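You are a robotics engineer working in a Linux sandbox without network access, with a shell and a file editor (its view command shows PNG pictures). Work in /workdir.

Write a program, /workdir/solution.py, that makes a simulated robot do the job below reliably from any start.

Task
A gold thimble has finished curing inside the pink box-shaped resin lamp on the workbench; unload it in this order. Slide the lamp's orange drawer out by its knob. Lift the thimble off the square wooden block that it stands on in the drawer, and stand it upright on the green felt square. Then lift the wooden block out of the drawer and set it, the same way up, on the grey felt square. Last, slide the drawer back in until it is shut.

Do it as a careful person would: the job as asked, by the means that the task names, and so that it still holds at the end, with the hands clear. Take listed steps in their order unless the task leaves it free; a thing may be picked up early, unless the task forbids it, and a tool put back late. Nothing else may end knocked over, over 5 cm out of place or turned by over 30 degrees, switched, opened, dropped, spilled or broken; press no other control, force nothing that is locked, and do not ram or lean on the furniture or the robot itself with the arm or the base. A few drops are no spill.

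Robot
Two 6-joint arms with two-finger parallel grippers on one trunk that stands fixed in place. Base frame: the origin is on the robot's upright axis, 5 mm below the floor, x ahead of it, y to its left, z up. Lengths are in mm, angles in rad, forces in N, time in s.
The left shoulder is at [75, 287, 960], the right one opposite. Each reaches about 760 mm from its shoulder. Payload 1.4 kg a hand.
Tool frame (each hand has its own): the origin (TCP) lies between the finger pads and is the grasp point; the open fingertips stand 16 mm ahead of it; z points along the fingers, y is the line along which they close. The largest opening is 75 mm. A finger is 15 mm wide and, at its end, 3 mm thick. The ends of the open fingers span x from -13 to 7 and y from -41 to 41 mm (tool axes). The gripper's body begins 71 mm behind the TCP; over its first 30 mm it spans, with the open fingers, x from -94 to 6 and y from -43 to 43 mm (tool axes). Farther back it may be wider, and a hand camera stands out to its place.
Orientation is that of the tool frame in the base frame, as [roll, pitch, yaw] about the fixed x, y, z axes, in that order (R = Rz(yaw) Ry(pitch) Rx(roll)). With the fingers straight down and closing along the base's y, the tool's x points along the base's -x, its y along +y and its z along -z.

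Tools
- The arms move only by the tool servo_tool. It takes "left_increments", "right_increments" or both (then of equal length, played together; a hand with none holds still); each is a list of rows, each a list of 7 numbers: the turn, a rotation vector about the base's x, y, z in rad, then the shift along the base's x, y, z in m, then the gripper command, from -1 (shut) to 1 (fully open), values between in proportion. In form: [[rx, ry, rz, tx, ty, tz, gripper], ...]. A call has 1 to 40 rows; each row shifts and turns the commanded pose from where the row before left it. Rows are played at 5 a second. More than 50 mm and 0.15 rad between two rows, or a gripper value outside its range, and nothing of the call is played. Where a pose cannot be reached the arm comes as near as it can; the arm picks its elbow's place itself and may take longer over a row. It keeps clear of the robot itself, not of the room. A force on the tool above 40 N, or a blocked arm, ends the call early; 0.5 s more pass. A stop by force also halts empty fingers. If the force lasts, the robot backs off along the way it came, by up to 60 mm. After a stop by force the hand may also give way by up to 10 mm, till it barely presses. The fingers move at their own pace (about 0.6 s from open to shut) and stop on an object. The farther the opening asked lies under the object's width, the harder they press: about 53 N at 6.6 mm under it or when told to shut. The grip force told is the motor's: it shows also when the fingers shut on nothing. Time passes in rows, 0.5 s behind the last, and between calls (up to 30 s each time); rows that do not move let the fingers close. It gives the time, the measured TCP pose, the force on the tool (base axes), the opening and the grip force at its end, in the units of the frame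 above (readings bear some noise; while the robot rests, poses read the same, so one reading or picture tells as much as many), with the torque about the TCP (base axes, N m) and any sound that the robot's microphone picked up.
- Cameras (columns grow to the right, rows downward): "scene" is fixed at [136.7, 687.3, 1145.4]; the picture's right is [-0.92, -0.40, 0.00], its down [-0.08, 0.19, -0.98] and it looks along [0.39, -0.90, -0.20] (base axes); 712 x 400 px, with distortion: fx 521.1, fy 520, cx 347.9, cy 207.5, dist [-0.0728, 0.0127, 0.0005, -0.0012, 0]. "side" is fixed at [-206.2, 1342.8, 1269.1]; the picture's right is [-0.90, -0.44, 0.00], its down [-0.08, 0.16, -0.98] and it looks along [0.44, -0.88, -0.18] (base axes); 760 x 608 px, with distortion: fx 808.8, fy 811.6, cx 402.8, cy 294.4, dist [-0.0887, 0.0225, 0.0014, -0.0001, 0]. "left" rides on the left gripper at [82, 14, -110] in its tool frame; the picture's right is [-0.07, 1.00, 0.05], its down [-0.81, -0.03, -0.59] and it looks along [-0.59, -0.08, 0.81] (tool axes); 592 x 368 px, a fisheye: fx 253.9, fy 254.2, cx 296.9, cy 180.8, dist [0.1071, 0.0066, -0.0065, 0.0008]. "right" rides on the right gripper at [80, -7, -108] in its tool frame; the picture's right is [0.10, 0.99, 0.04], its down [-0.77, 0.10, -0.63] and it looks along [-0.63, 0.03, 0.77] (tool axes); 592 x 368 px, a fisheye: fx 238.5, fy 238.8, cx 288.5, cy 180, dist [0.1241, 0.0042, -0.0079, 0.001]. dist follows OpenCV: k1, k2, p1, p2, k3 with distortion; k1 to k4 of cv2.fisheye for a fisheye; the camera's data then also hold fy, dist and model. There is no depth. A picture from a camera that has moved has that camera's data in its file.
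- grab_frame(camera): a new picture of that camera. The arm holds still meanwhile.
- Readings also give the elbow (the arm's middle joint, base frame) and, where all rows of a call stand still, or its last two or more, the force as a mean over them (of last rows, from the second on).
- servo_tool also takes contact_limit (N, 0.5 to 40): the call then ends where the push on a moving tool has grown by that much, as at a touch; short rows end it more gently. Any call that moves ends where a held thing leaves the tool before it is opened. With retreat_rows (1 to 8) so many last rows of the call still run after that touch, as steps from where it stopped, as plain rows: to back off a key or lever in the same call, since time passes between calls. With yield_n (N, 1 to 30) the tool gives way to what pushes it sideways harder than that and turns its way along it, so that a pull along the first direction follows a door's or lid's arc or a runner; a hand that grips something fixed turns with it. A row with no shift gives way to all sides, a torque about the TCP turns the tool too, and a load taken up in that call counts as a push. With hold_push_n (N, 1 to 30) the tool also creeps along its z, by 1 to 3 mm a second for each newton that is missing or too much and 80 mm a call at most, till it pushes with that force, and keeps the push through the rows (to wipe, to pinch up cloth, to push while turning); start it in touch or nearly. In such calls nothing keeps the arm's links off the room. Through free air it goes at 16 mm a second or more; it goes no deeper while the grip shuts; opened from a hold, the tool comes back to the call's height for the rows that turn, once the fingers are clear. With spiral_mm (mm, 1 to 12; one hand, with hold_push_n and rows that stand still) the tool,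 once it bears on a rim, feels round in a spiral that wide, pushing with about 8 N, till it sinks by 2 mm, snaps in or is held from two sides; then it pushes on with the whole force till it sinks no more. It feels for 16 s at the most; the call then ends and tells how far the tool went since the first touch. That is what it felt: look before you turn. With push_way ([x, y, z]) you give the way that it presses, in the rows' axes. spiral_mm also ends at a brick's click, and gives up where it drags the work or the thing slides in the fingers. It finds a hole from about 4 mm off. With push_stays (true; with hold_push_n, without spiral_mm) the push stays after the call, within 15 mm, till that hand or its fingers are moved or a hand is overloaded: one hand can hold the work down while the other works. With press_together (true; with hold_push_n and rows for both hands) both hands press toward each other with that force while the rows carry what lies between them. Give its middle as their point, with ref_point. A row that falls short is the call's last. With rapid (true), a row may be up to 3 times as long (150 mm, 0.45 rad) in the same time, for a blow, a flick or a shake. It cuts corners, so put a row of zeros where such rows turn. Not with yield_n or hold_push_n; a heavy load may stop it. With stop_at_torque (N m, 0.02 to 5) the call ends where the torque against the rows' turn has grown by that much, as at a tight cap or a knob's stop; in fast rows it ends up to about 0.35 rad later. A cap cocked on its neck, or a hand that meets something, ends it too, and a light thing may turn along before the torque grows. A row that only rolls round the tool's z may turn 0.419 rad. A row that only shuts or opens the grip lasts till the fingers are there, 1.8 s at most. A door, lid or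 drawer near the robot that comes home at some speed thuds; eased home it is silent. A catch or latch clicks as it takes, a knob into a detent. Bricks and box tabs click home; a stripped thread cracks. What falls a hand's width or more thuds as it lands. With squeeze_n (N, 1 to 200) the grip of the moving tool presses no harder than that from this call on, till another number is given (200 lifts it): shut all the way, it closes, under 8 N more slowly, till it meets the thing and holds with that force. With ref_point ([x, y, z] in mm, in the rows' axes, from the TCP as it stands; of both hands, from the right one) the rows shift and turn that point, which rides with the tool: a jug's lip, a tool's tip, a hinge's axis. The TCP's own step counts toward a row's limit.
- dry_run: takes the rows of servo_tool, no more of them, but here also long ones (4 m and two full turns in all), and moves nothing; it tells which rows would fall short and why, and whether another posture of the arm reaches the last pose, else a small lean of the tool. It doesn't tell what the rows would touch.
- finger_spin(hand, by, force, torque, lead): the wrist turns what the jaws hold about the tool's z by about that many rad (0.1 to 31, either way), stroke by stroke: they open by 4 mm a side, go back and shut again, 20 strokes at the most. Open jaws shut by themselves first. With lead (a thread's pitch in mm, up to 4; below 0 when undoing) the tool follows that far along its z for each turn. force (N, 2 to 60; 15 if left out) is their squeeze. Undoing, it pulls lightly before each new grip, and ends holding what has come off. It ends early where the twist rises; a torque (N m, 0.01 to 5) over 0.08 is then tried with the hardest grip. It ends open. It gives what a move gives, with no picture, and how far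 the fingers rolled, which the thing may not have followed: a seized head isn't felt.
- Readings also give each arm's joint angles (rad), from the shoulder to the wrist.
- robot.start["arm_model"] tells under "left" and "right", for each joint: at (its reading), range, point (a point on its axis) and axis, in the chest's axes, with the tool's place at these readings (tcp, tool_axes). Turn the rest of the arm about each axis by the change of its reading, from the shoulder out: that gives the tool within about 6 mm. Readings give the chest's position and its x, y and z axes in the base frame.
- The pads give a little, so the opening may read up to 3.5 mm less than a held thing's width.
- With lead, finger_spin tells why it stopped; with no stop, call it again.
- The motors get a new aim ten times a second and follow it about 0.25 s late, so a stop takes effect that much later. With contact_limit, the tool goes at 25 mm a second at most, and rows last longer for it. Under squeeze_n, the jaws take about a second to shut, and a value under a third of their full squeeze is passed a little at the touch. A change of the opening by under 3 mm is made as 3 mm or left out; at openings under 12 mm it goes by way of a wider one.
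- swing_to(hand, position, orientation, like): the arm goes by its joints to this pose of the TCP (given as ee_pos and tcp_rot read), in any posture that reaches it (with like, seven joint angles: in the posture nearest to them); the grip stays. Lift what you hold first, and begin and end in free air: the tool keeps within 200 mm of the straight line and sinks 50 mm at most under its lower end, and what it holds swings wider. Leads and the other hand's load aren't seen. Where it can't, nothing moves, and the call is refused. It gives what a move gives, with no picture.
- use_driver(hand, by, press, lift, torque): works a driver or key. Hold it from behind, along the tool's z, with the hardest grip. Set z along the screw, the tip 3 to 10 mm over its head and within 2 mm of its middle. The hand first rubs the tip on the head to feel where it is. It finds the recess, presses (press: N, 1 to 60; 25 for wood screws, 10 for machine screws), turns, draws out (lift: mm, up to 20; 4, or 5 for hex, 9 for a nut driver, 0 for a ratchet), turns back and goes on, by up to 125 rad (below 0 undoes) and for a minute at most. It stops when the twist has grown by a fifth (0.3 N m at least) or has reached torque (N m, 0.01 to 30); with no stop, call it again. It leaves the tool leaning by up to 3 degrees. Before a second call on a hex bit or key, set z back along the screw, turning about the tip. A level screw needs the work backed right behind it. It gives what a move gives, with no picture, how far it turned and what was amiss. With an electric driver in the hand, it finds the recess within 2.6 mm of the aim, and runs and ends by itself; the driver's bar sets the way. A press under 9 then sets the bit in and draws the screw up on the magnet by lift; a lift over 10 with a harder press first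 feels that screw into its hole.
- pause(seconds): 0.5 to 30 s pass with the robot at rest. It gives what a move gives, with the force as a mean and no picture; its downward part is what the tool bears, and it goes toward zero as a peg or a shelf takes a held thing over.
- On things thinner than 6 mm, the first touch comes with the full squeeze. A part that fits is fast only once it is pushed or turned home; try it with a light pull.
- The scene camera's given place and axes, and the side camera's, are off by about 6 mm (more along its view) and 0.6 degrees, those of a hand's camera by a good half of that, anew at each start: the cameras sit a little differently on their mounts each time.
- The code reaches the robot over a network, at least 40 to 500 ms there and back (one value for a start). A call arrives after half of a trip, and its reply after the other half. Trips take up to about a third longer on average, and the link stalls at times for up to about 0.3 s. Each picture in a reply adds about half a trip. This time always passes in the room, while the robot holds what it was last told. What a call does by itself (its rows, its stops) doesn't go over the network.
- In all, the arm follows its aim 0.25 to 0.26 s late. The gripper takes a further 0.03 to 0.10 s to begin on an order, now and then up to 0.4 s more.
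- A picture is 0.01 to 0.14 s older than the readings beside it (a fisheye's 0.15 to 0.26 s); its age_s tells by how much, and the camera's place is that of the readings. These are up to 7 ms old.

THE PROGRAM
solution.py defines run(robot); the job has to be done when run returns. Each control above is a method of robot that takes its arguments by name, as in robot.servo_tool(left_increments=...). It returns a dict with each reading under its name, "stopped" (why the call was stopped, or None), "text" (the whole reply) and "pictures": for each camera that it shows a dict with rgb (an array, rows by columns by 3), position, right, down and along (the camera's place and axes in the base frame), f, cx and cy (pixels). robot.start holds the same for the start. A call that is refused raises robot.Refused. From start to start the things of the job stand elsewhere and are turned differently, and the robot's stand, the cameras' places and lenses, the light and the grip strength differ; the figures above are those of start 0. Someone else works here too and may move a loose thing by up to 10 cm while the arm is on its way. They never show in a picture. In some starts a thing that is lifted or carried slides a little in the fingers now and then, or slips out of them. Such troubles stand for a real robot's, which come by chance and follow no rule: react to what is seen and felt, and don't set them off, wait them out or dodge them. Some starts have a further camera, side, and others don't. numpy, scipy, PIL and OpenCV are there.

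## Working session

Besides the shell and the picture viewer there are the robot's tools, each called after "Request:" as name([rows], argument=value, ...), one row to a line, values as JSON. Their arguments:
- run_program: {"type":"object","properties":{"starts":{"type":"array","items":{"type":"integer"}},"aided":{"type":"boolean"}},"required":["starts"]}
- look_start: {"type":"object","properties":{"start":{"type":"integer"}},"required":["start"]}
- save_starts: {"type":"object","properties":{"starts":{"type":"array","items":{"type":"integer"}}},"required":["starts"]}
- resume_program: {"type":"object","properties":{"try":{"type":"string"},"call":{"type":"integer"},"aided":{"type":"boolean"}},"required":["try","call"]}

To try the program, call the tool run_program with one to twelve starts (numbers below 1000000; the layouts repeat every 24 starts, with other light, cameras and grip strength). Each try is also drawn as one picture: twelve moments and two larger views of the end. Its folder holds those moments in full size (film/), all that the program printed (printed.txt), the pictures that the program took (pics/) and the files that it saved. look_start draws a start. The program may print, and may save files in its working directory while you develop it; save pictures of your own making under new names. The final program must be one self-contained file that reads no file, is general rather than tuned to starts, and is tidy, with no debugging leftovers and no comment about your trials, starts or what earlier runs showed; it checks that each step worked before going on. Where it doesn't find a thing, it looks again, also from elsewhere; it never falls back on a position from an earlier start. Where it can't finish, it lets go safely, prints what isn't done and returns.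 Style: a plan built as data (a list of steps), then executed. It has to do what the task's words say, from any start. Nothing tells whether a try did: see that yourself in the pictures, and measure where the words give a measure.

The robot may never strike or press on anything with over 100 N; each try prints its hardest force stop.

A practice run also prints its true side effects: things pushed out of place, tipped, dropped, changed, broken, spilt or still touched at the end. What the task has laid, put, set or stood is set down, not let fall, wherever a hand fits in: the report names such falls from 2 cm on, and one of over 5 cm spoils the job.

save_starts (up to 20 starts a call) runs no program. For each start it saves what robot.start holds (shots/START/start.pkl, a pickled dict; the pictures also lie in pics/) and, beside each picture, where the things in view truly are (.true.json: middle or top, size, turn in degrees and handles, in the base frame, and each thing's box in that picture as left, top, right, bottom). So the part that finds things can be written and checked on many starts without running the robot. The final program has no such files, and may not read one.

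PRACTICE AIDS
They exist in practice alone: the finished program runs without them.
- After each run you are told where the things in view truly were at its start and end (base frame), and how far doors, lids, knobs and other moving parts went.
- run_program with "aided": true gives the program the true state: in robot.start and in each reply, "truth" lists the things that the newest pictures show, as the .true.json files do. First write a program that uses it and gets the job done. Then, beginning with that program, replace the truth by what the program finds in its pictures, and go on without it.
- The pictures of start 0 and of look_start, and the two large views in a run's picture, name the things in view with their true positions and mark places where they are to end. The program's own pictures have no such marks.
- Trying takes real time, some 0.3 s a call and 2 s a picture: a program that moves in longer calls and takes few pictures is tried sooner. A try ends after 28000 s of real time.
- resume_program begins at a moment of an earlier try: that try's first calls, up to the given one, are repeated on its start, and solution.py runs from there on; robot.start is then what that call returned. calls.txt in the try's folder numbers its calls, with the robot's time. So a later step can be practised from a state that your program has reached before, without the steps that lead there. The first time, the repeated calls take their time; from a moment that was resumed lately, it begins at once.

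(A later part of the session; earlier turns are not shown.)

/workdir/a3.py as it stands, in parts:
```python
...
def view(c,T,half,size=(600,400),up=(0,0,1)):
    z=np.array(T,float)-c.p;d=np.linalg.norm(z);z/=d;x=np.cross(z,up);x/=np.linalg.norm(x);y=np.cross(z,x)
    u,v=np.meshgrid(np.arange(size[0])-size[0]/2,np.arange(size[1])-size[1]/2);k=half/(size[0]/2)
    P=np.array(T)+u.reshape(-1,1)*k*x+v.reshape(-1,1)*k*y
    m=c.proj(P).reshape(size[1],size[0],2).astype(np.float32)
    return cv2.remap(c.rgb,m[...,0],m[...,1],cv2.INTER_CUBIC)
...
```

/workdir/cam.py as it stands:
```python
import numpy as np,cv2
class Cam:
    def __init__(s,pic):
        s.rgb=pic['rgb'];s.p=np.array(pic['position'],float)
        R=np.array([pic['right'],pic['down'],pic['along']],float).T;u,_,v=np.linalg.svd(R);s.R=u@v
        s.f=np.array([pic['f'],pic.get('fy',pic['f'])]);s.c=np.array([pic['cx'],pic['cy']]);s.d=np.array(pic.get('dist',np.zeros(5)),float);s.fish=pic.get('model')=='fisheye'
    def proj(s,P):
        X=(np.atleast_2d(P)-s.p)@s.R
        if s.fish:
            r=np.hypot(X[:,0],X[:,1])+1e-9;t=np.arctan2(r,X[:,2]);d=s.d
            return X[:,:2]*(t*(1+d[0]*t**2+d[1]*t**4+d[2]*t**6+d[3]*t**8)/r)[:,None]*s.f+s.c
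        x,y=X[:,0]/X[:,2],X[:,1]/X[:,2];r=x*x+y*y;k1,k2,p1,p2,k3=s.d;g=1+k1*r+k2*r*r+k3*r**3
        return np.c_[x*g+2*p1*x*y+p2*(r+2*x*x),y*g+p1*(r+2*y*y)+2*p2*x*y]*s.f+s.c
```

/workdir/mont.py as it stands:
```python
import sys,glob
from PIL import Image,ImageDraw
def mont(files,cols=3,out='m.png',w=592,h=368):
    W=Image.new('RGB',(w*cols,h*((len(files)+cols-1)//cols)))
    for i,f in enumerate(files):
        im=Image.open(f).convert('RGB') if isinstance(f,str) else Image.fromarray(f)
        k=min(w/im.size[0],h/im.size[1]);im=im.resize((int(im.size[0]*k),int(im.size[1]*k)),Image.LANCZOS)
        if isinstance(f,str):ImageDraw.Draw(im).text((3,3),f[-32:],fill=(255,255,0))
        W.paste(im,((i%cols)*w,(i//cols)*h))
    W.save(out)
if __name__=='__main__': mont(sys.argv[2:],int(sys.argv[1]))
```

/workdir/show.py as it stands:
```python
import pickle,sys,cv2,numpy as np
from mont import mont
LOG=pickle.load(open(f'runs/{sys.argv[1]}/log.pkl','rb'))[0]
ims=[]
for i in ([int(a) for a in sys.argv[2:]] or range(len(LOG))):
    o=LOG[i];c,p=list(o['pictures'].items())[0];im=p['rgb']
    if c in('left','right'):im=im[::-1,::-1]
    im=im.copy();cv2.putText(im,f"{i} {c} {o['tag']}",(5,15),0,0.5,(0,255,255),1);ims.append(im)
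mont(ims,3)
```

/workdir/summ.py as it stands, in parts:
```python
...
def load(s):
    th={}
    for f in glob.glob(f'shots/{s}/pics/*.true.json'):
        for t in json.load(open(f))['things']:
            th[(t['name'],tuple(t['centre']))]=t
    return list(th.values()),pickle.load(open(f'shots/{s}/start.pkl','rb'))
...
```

```bash
cd /workdir; for s in 18 13; do cut -c1-200 runs/006_start$s/printed.txt | grep -v "^park\|^ *$" | sed "s/('block[^)]*), //; s/, ('imble.*//" | head -26; done; for s in 2 11; do cut -c1-230 runs/006_start$s/printed.txt | grep -v "^park\|^ *$" | sed "s/('block[^)]*), //; s/, ('imble.*//"| head -10; done; python3 - <<'E'
import pickle
from mont import mont
ims=[]
for s in (18,2):
    LOG=pickle.load(open(f'runs/006_start{s}/log.pkl','rb'))[0]
    for i in (3,6,9):
        c,p=list(LOG[i]['pictures'].items())[0];ims.append(p['rgb'] if c=='scene' else p['rgb'][::-1,::-1])
mont(ims,3)
E
```

```text
 left t 9.2 [ 638.   66. 1006.] err [ 0.8 -1.1  1.7] [-0.2 -0.4 -0. ] F [-9.7, 4.1, -2.3] w 0.0
 left t 10.5 [678.  65. 974.] err [0.5 1.5 0.8] [-0.3  0.  -0.1] F [-14.0, 4.0, -2.0] w 0.0
  fix left t 11.4 [678.  65. 974.] err [ 0.5 -0.2  0.8] [ 0.2 -0.1  0.1] F [2.0, -1.1, 0.9] w 0.0
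   ! None {'left_still pressing with': 14}
press [22.53634288 -8.50690812  0.11508146] [5.7, -0.9, 4.9] [-0.01, -0.02, 0.0] [ 0.002 -0.016  0.187 -0.33   0.002  0.   ]
   ! None {'left_still pressing with': 14}
press [ 33.93634288 -13.10690812  -3.18491854] [1.2, 0.2, 9.1] [-0.06, -0.06, 0.01] [ 0.003 -0.009  0.274 -0.53   0.002  0.   ]
      TRUTH [(' lamp', [740.0, 8.0, 906.0], -92.0, 0), (' tray', [704.0, 10.0, 880.0], 0.0, None)
theta 44 [0.42184918 0.89146149 1.20534834 0.06090593 1.46622358 0.81008803] [ 0.71258384  0.43424912 -0.55104626]
   ! None {'left_still pressing with': 14}
 right t 21.4 [539. -19. 937.] err [ 0.1 -1.4  3.3] [-0.1 -0.3 -0. ] F [-2.4, -2.0, 1.7] w 75.0
   ! None {'left_still pressing with': 14}
 right t 22.9 [595.  -2. 914.] err [-1.6  1.1 -0.6] [ 0.1  0.1 -0. ] F [-8.3, -3.9, 0.5] w 75.0
   ! None {'left_still pressing with': 14}
  fix right t 23.8 [595.  -2. 914.] err [ 0.8  0.5 -0.3] [ 0.1  0.2 -0.1] F [-6.5, -2.9, -0.5] w 75.0
   ! None {'left_still pressing with': 14}
 right t 25.7 [630.  10. 899.] err [-0.5  0.1  1.4] [0.1 0.  0. ] F [-13.2, -4.5, 0.4] w 45.1
   ! None {'left_still pressing with': 14}
  fix right t 26.6 [630.  10. 899.] err [1.1 0.2 2.3] [-0.  -0.4  0.1] F [-6.5, -2.2, 0.1] w 45.1
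   ! None {'left_still pressing with': 14}
  fix right t 27.4 [630.  10. 899.] err [-1.9 -0.4 -5.2] [-0.2  0.7  0.1] F [2.3, 1.9, 1.7] w 45.1
   ! None {'left_still pressing with': 14}
grip 21.6 25.8 [-3.6, -0.4, 1.6]
   ! None {'left_still pressing with': 14}
pull right t 32.9 [600.  11. 899.] err [ 7.2 -3.4 -3.3] [ 0.1 -0.5 -1. ] F [11.2, 4.1, -2.5] w 21.6
     holder [ 39.03634288 -14.60690812  -4.58491854] [-1.1, 0.6, 10.3]
 left t 8.3 [604. 108. 998.] err [ 1.2 -0.7  1.8] [ 0.1 -0.6 -0.1] F [-9.7, 2.9, -4.5] w 0.0
 left t 9.5 [644. 109. 966.] err [-0.4  1.4 -0.4] [-0.2  0.1  0.2] F [-7.8, 1.9, -2.5] w 0.0
   ! None {'left_still pressing with': 14}
press [26.92791814 -7.09470029 -0.26345597] [6.6, -2.4, 6.6] [-0.03, 0.0, 0.1] [ 0.    -0.041  0.208 -0.333 -0.003  0.   ]
   ! None {'left_still pressing with': 14}
press [ 41.32791814 -11.19470029  -2.96345597] [0.5, 0.3, 9.3] [-0.01, -0.11, 0.06] [-0.002 -0.046  0.294 -0.511 -0.003  0.   ]
      TRUTH [(' lamp', [708.0, 58.0, 897.0], -88.0, 0), (' tray', [672.0, 57.0, 871.0], 0.0, None)
theta 44 [0.50695894 0.87397483 1.27423289 0.00896145 1.47875701 0.81844056] [ 0.68048074  0.48300516 -0.55104626]
   ! None {'left_still pressing with': 14}
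 right t 18.8 [509.  18. 928.] err [-1.7  1.2  0.5] [-0.5 -0.4 -0.1] F [-4.8, -3.5, -0.2] w 75.0
   ! None {'left_still pressing with': 14}
 right t 20.1 [563.  39. 905.] err [-0.4 -0.1  0.3] [ 0.1  0.  -0.1] F [-7.2, -2.6, -1.5] w 75.0
   ! None {'left_still pressing with': 14}
 right t 21.9 [598.  53. 890.] err [0.8 0.2 0.7] [0.5 0.1 0.1] F [-8.9, -3.0, 1.1] w 45.0
   ! None {'left_still pressing with': 14}
grip 21.3 26.4 [-5.2, -2.6, -0.3]
   ! None {'left_still pressing with': 14}
pull right t 26.9 [568.  52. 890.] err [ 3.5 -1.6 -5.5] [ 0.3 -0.7 -0.8] F [8.3, 4.3, -2.5] w 21.3
     holder [ 46.62791814 -12.69470029  -4.16345597] [-0.3, 0.1, 10.2]
      TRUTH [(' lamp', [706.0, 59.0, 897.0], -89.0, 0), (' tray', [647.0, 58.0, 871.0], 23.5, None)
   ! None {'left_still pressing with': 14}
pull right t 29.1 [528.  50. 890.] err [-1.1 -1.8 -5.1] [-0.6  0.4 -0.4] F [9.1, 5.8, -4.2] w 21.3
     holder [ 46.72791814 -12.69470029  -4.16345597] [-0.1, -0.6, 9.9]
      TRUTH [(' lamp', [706.0, 59.0, 897.0], -89.0, 0), (' tray', [602.0, 57.0, 871.0], 68.0, None)
   ! None {'left_still pressing with': 14}
pull right t 30.8 [498.  50. 890.] err [-2.1 -2.9 -5. ] [-1.1  1.2  0.1] F [7.8, 3.1, -4.1] w 21.3
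 left t 9.2 [ 605.  -49. 1001.] err [ 3.3 -2.   6.6] [-0.5 -0.7 -0.3] F [-5.2, 3.3, -1.7] w 0.0
 left t 10.5 [644. -53. 969.] err [-0.8 -0.4 18.7] [-1.  -1.2 -0.1] F [-14.3, 8.3, 1.6] w 0.0
  fix left t 11.2 [644. -53. 969.] err [ 5.7 -2.  15.8] [-1.5 -2.9  0.5] F [-11.1, 6.1, 3.4] w 0.0
   ! None {'left_still pressing with': 14}
press [  2.29509607   0.88772055 -60.27929187] [5.8, -4.4, 3.7] [0.07, 0.2, 0.01] [-0.002  0.063  0.155 -0.137  0.002  0.   ]
   ! None {'left_still pressing with': 14}
press [  4.09509607  -1.01227945 -62.97929187] [5.0, -3.7, 14.1] [1.34, 2.13, 0.09] [ 0.     0.064  0.178 -0.179  0.002  0.002]
      TRUTH [(' lamp', [737.0, -135.0, 902.0], -102.0, 0), (' tray', [703.0, -127.0, 876.0], 0.0, None)
theta 44 [ 0.23341888  0.62296171  1.69665642 -0.14904505  1.35111825  0.73138016] [ 0.7333089   0.39825378 -0.55104626]
   ! None {'left_still pressing with': 14}
 left t 8.8 [ 677.   94. 1013.] err [ 0.9 -1.3  3.5] [ 0.  -0.3  0.1] F [-4.4, 1.4, -0.2] w 0.0
 left t 9.9 [716.  99. 981.] err [-2.2 -1.2 -0.3] [-0.1  0.3 -0. ] F [-0.7, -0.5, 0.2] w 0.0
  fix left t 10.7 [716.  99. 981.] err [ 0.3 -0.4 -0.4] [-0.1  0.3 -0. ] F [-7.8, 2.4, -1.9] w 0.0
   ! None {'left_still pressing with': 14}
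press [18.81607924 -5.43933833 -5.80089367] [2.8, -0.9, 3.5] [-0.1, -0.11, 0.07] [ 0.    -0.012  0.197 -0.333 -0.002  0.   ]
   ! None {'left_still pressing with': 14}
press [29.31607924 -8.83933833 -9.50089367] [-1.1, 0.4, 7.4] [-0.06, -0.11, 0.05] [ 0.     0.004  0.279 -0.543  0.     0.   ]
      TRUTH [(' lamp', [788.0, 52.0, 914.0], -83.0, 0), (' tray', [753.0, 48.0, 888.0], 0.0, None)]
theta 50 [0.41574303 1.19141839 0.64610183 0.25670703 1.39737359 0.73157162] [ 0.71076017  0.50235286 -0.49240388]
   ! None {'left_still pressing with': 14}
```

View /workdir/m.png

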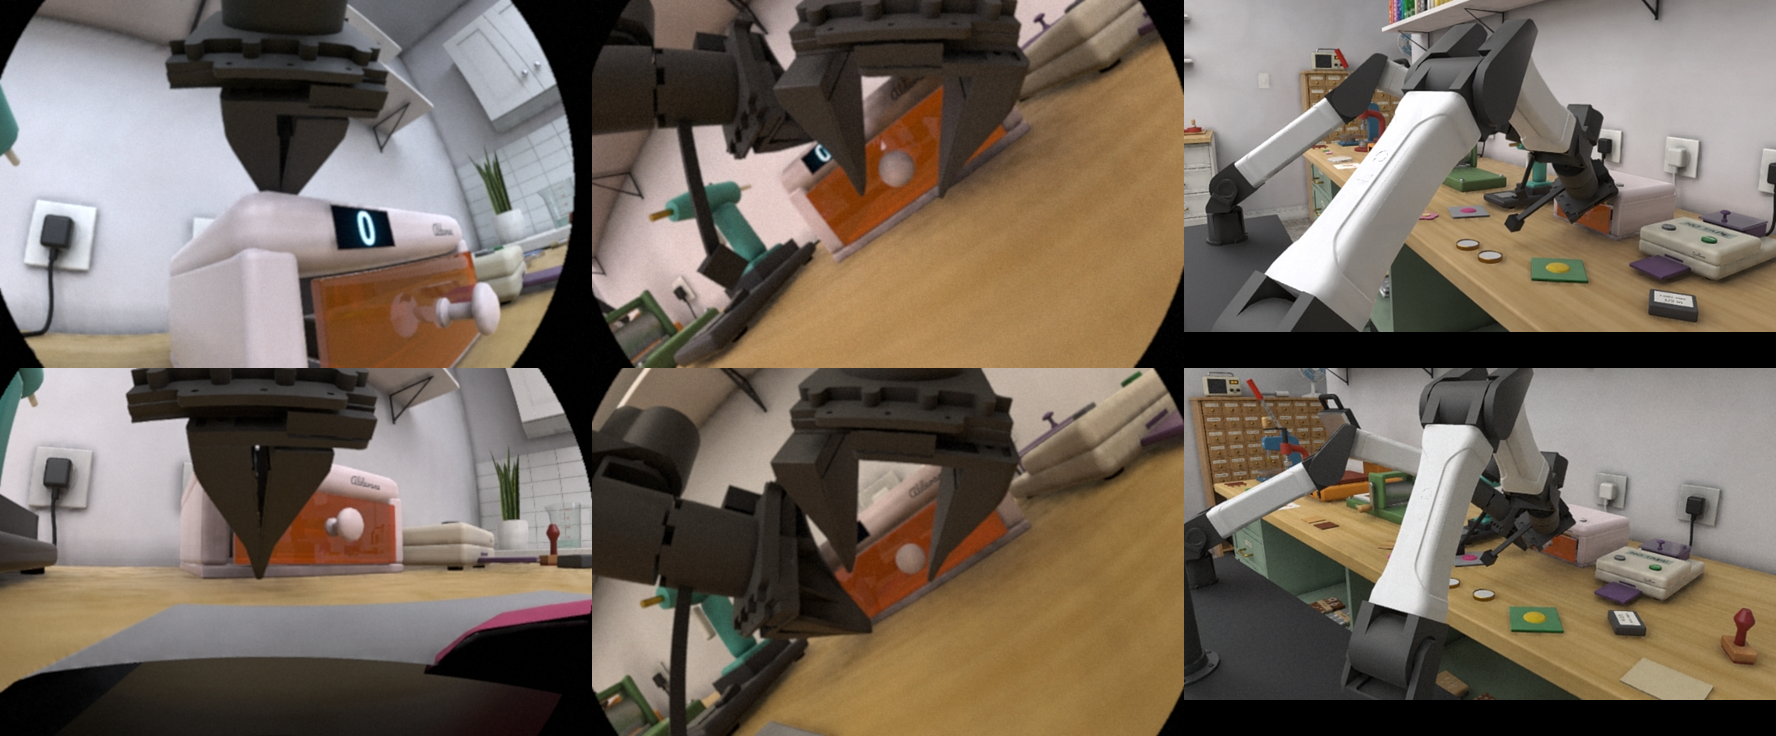

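```bash
cd /workdir
cat > data.py <<'E'
import pickle,glob,json,numpy as np
def runlog(r):
    x=pickle.load(open(f'runs/{r}/log.pkl','rb'));return x[0],x[-1]
def shot(s):
    d=pickle.load(open(f'shots/{s}/start.pkl','rb'));th={}
    for f in glob.glob(f'shots/{s}/pics/*.true.json'):
        for t in json.load(open(f))['things']: th[(t['name'],tuple(t['centre']))]=t
    d['truth']=list(th.values());return d
E
cat > a4.py <<'E'
from data import *
from cam import *
from mont import mont
np.set_printoptions(linewidth=200,suppress=True,precision=2)
ims=[]
for r,ii in (('004_start0',(4,13)),('004_start3',(4,13)),('004_start7',(4,13)),('005_start1',(10,16)),('005_start18',(10,12)),('006_start2',(2,1))):
    LOG,st=runlog(r)
    for i in ii:
        rgb=list(LOG[i]['pictures'].values())[0]['rgb'][::-1,::-1]
        f=cv2.GaussianBlur(rgb.astype(np.float32),(0,0),1)+6;L=np.log(f)
        a=L[...,0]-L[...,1];b=L[...,1]-L[...,2];v=f.mean(2)
        m=(v>80)&(v<245)&(np.abs(a)<0.25)&(np.abs(b)<0.2);wa,wb=np.median(a[m]),np.median(b[m])
        m=(v>60)&(a>-0.1)&(a<0.45)&(b>0.25)&(b<0.9)
        print(r,i,'white',np.array([wa,wb]),'wood',np.array([np.median(a[m])-wa,np.median(b[m])-wb,np.median(v[m])]))
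        a-=wa;b-=wb
        ims.append(np.clip(np.dstack([128+a*160,128-a*60+b*60,128-b*100]),0,255).astype(np.uint8) if r!='006_start2' else rgb.copy())
mont(ims,3)
E
python3 a4.py
```

```text
004_start0 4 white [0.03 0.07] wood [  0.14   0.31 139.16]
004_start0 13 white [0.   0.04] wood [  0.14   0.3  142.44]
004_start3 4 white [0.06 0.04] wood [  0.13   0.34 145.57]
004_start3 13 white [0.07 0.13] wood [  0.16   0.34 150.16]
004_start7 4 white [-0.04  0.04] wood [  0.12   0.38 142.7 ]
004_start7 13 white [0.11 0.01] wood [  0.11   0.36 143.19]
005_start1 10 white [ 0.02 -0.01] wood [  0.15   0.36 130.02]
005_start1 16 white [-0.03  0.1 ] wood [  0.15   0.3  156.22]
005_start18 10 white [-0.01 -0.05] wood [  0.14   0.37 141.54]
005_start18 12 white [0.1  0.03] wood [  0.15   0.4  130.84]
006_start2 2 white [ 0.03 -0.02] wood [  0.16   0.44 124.48]
006_start2 1 white [0.09 0.1 ] wood [  0.15   0.45 119.02]
```

View /workdir/m.png

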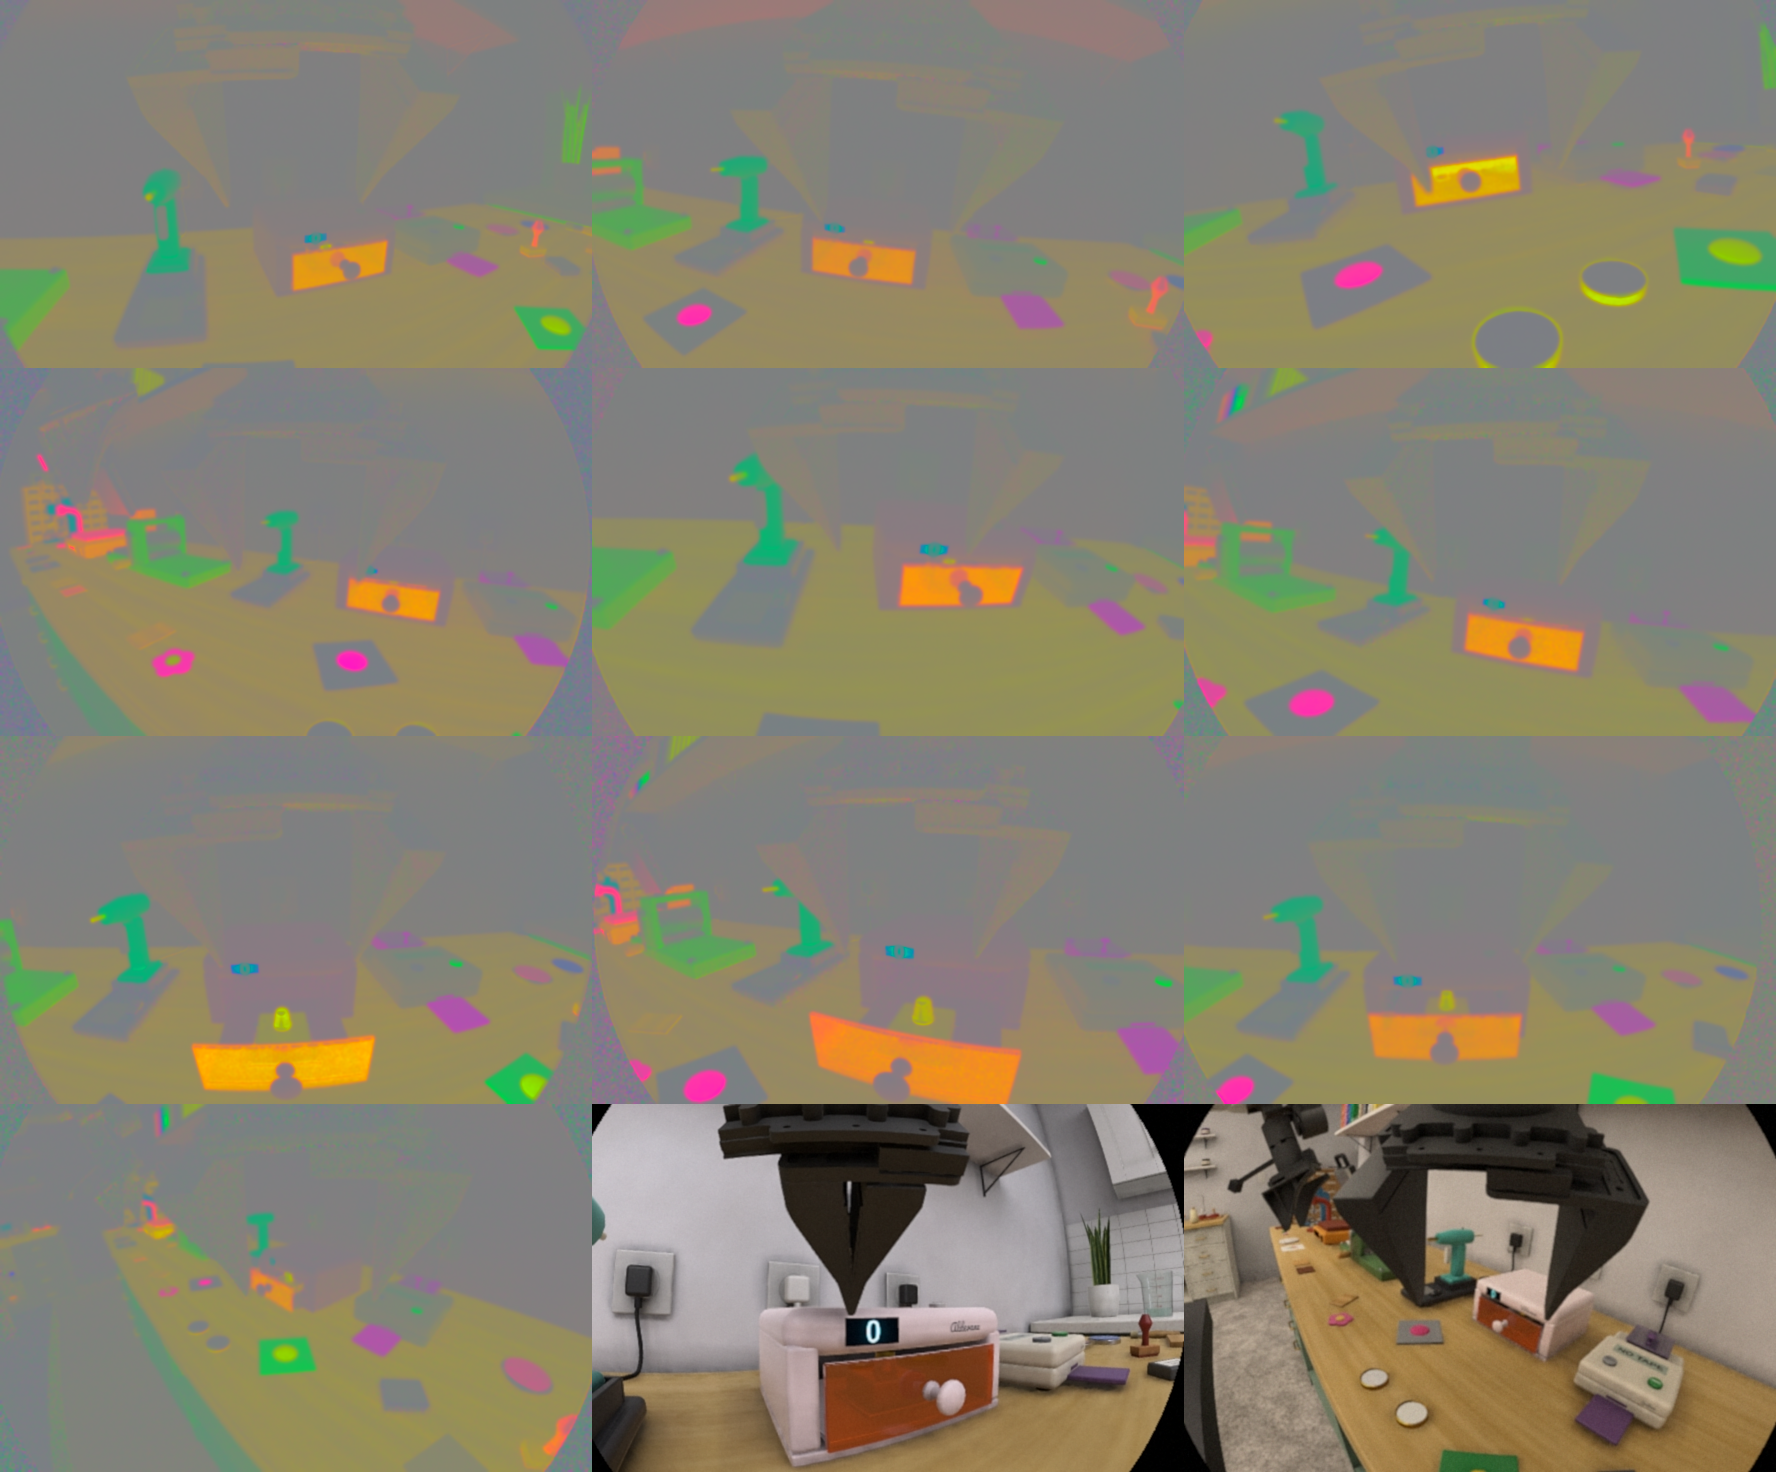

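```bash
cd /workdir; mkdir -p src; cat > src/10_base.py <<'E'
import cv2
import numpy as np
from scipy.ndimage import gaussian_filter1d, map_coordinates
from scipy.spatial.transform import Rotation

X, Y, Z = np.eye(3)
DEG = np.pi / 180


def turn(vector):
    """Rotation matrix of a rotation vector."""
    return cv2.Rodrigues(np.asarray(vector, float))[0]


def turn_between(start, end):
    """Rotation vector, in base axes, that leads from one orientation to another."""
    return Rotation.from_matrix(end @ start.T).as_rotvec()


def unit(vectors):
    return vectors / (np.linalg.norm(vectors, axis=-1, keepdims=True) + 1e-12)


def corners(low, high):
    return np.array([[x, y, z] for x in (low[0], high[0]) for y in (low[1], high[1])
                     for z in (low[2], high[2])], float)


def lathe(profile, count=20):
    """Points of a body that is round about z, from (radius, height) pairs."""
    angles = np.arange(count) * 2 * np.pi / count
    return np.vstack([np.c_[r * np.cos(angles), r * np.sin(angles), np.full(count, h)] for r, h in profile])
E
cat > src/20_picture.py <<'E'


class Picture:
    """One camera frame: its lens, its colour regions and their outlines as rays."""

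    def __init__(self, data, white=None):
        self.position = np.array(data["position"], float)
        self.axes = Rotation.from_matrix(np.array([data["right"], data["down"], data["along"]], float).T).as_matrix()
        self.focal = np.array([data["f"], data.get("fy", data["f"])], float)
        self.centre = np.array([data["cx"], data["cy"]], float)
        self.dist = np.array(data.get("dist", np.zeros(5)), float)
        self.fisheye = data.get("model") == "fisheye"
        self.rgb = cv2.GaussianBlur(np.asarray(data["rgb"], np.float32), (0, 0), 0.7)
        self.light = self.rgb.mean(2)
        logs = np.log(self.rgb + 6)
        red, yellow = logs[..., 0] - logs[..., 1], logs[..., 1] - logs[..., 2]
        if white is None:
            pale = (self.light > 80) & (self.light < 245) & (abs(red) < 0.25) & (abs(yellow) < 0.2)
            white = (np.median(red[pale]), np.median(yellow[pale])) if pale.any() else (0, 0)
        self.white = white
        self.red, self.yellow = red - white[0], yellow - white[1]
        self.wood = (self.light > 30) & (self.red > -0.05) & (self.red < 0.38) & (self.yellow > 0.2) & (self.yellow < 0.8)
        self.bright = np.median(self.light[self.wood]) if self.wood.any() else 130.0
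        self.dark = (self.light < 0.5 * self.bright) & (abs(self.red) < 0.3) & (self.yellow < 0.45) & (self.yellow > -0.2)

    def pixels(self, points):
        """Pixels of points that are given in the camera's axes."""
        points = np.atleast_2d(points)
        if self.fisheye:
            off = np.hypot(points[:, 0], points[:, 1]) + 1e-9
            angle = np.arctan2(off, points[:, 2])
            radius = angle * np.polyval(np.r_[self.dist[3::-1], 1], np.minimum(angle, 1.4) ** 2)
            return points[:, :2] * (radius / off)[:, None] * self.focal + self.centre
        x, y = (points[:, :2] / np.maximum(points[:, 2:], 1e-3)).T
        k1, k2, p1, p2, k3 = self.dist
        square = x * x + y * y
        gain = np.polyval([k3, k2, k1, 1], square)
        return np.c_[x * gain + 2 * p1 * x * y + p2 * (square + 2 * x * x),
                     y * gain + p1 * (square + 2 * y * y) + 2 * p2 * x * y] * self.focal + self.centre

    def rays(self, pixels):
        """Unit rays, in the camera's axes, through pixels."""
        pixels = np.asarray(pixels, float).reshape(-1, 1, 2)
        if not len(pixels):
            return np.zeros((0, 3))
        matrix = np.array([[self.focal[0], 0, self.centre[0]], [0, self.focal[1], self.centre[1]], [0, 0, 1]])
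        undistort = cv2.fisheye.undistortPoints if self.fisheye else cv2.undistortPoints
        flat = undistort(pixels, matrix, self.dist).reshape(-1, 2)
        return unit(np.c_[flat, np.ones(len(flat))])

    def outline(self, mask, hidden=None, holes=False):
        """Sub-pixel edge points of a region, without those next to something that may hide it."""
        height, width = mask.shape
        found = [np.zeros((0, 2))]
        steps = np.arange(-3, 3.01, 0.5)
        mode = cv2.RETR_LIST if holes else cv2.RETR_EXTERNAL
        for contour in cv2.findContours(mask.astype(np.uint8), mode, cv2.CHAIN_APPROX_NONE)[0]:
            if len(contour) < 14:
                continue
            points = gaussian_filter1d(contour[:, 0].astype(float), 1.5, axis=0, mode="wrap")
            along = unit(np.roll(points, -1, 0) - np.roll(points, 1, 0))[::2]
            points, outward = points[::2], np.c_[-along[:, 1], along[:, 0]]
            probes = (points[:, None] + outward[:, None] * steps[:, None]).transpose(2, 0, 1)[::-1]
            colour = np.stack([map_coordinates(self.rgb[..., c], probes, order=1, mode="nearest") for c in range(3)], -1)
            change = colour[:, -1] - colour[:, 0]
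            slope = np.maximum(np.einsum("psc,pc->ps", np.diff(colour, axis=1), unit(change)), 0) ** 3
            shift = slope @ (steps[1:] - 0.25) / (slope.sum(1) + 1e-9)
            keep = (np.linalg.norm(change, axis=1) > 14) & (abs(shift) < 2.2)
            keep &= (points > 3).all(1) & (points < (width - 4, height - 4)).all(1)
            if hidden is not None:
                keep &= ~map_coordinates(hidden.view(np.uint8), probes[:, :, -1], order=0, mode="nearest").astype(bool)
            found.append((points + outward * shift[:, None])[keep])
        return np.vstack(found)

    def orange(self):
        return (self.red > 0.42) & (self.yellow > 0.35) & (self.red + self.yellow > 1.15)

    def gold(self):
        return (self.yellow > 0.8) & (self.red > -0.1) & (self.red < 0.42)

    def felts(self, name):
        """Regions that look like the green or the grey felt: a coloured dot ringed by that cloth."""
        if name == "green":
            dots, cloth = self.gold(), (self.red < -0.2) & (self.yellow > 0.15)
        else:
            dots = (self.red > 0.5) & (self.yellow < -0.12)
            cloth = (abs(self.red) < 0.2) & (abs(self.yellow) < 0.17)
        found = []
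        for dot in regions(dots, 12):
            ring = grown(dot, 4) & ~grown(dot, 2)
            if cloth[ring].mean() < 0.4:
                continue
            level = np.median(self.light[ring & cloth])
            whole = cloth & (self.light > 0.55 * level) & (self.light < 1.5 * level) | grown(dot, 2)
            if level > (0.2 if name == "green" else 0.42) * self.bright:
                found += [(dot, region) for region in regions(whole, 40) if region[dot].any()]
        return found

    def displays(self):
        """Regions that look like the lamp's display: a cyan digit on black."""
        found = []
        for digit in regions((self.red < -0.2) & (self.yellow < 0.02) & (self.light > 0.6 * self.bright), 6):
            whole = (self.light < 0.55 * self.bright) & (self.red + self.yellow < -0.12) | grown(digit, 2)
            found += [region for region in regions(whole, 2 * digit.sum()) if region[digit].any()]
        return found


def grown(mask, by):
    kernel = cv2.getStructuringElement(cv2.MORPH_ELLIPSE, (2 * by + 1, 2 * by + 1))
    return cv2.dilate(mask.view(np.uint8), kernel).view(bool)


def regions(mask, least, most=12):
    """The largest connected parts of a mask."""
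    _, labels, stats, _ = cv2.connectedComponentsWithStats(mask.view(np.uint8), connectivity=4)
    areas = stats[1:, cv2.CC_STAT_AREA]
    return [labels == i + 1 for i in np.argsort(-areas)[:most] if areas[i] >= least]


def middle(mask):
    return np.argwhere(mask).mean(0)[::-1]


def nearest_edges(points, rays):
    """For each ray, its angle outside the outline of a convex body and the two points of that edge."""
    ahead = unit(unit(points).sum(0))
    side = unit(np.cross(ahead, Y))
    flat = points @ np.c_[side, np.cross(ahead, side)] / np.maximum(points @ ahead, 1)[:, None]
    first = cv2.convexHull((flat * 1000).astype(np.float32), clockwise=True, returnPoints=False)[:, 0]
    second = np.roll(first, -1)
    outside = rays @ unit(np.cross(points[first], points[second])).T
    edge = outside.argmax(1)
    return outside.max(1), first[edge], second[edge]
E
cat > a5.py <<'E'
from data import *
from mont import mont
import time
exec(open('src/10_base.py').read()+open('src/20_picture.py').read())
ims=[]
def dots(im,P,c,k=1.5):
    for p in P:cv2.circle(im,tuple(((p+0.5)*k*16-8).astype(int).tolist()),14,c,-1,cv2.LINE_AA,4)
for r,ii in (('004_start3',(4,)),('004_start7',(13,0)),('005_start1',(16,)),('006_start18',(6,)),('006_start2',(1,))):
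    LOG,st=runlog(r)
    for i in ii:
        d=list(LOG[i]['pictures'].values())[0];t=time.time();P=Picture(d);im=cv2.resize(d['rgb'],None,fx=1.5,fy=1.5)
        for m in regions(P.orange(),100):dots(im,P.outline(m,P.dark,True),(0,0,255))
        for n in('green','grey'):
            for dot,m in P.felts(n):dots(im,P.outline(m,P.dark),(255,0,0));dots(im,P.outline(dot,P.dark),(255,255,255))
        for m in P.displays():dots(im,P.outline(m,P.dark),(255,0,255))
        dots(im,P.outline(regions(P.dark,1000)[0]),(0,255,0))
        print(time.time()-t);ims.append(im[::-1,::-1].copy())
mont(ims,2,w=888,h=552)
print(nearest_edges(corners([-1,-1,10],[1,1,12]),unit(np.array([[0,0,1.],[0.2,0,1]]))))
E
python3 a5.py
```

```text
0.04035353660583496
0.025918006896972656
0.02443385124206543
0.026981115341186523
0.029030561447143555
0.036264896392822266
(array([-0.09950372,  0.09757142]), array([6, 6], dtype=int32), array([4, 4], dtype=int32))
```

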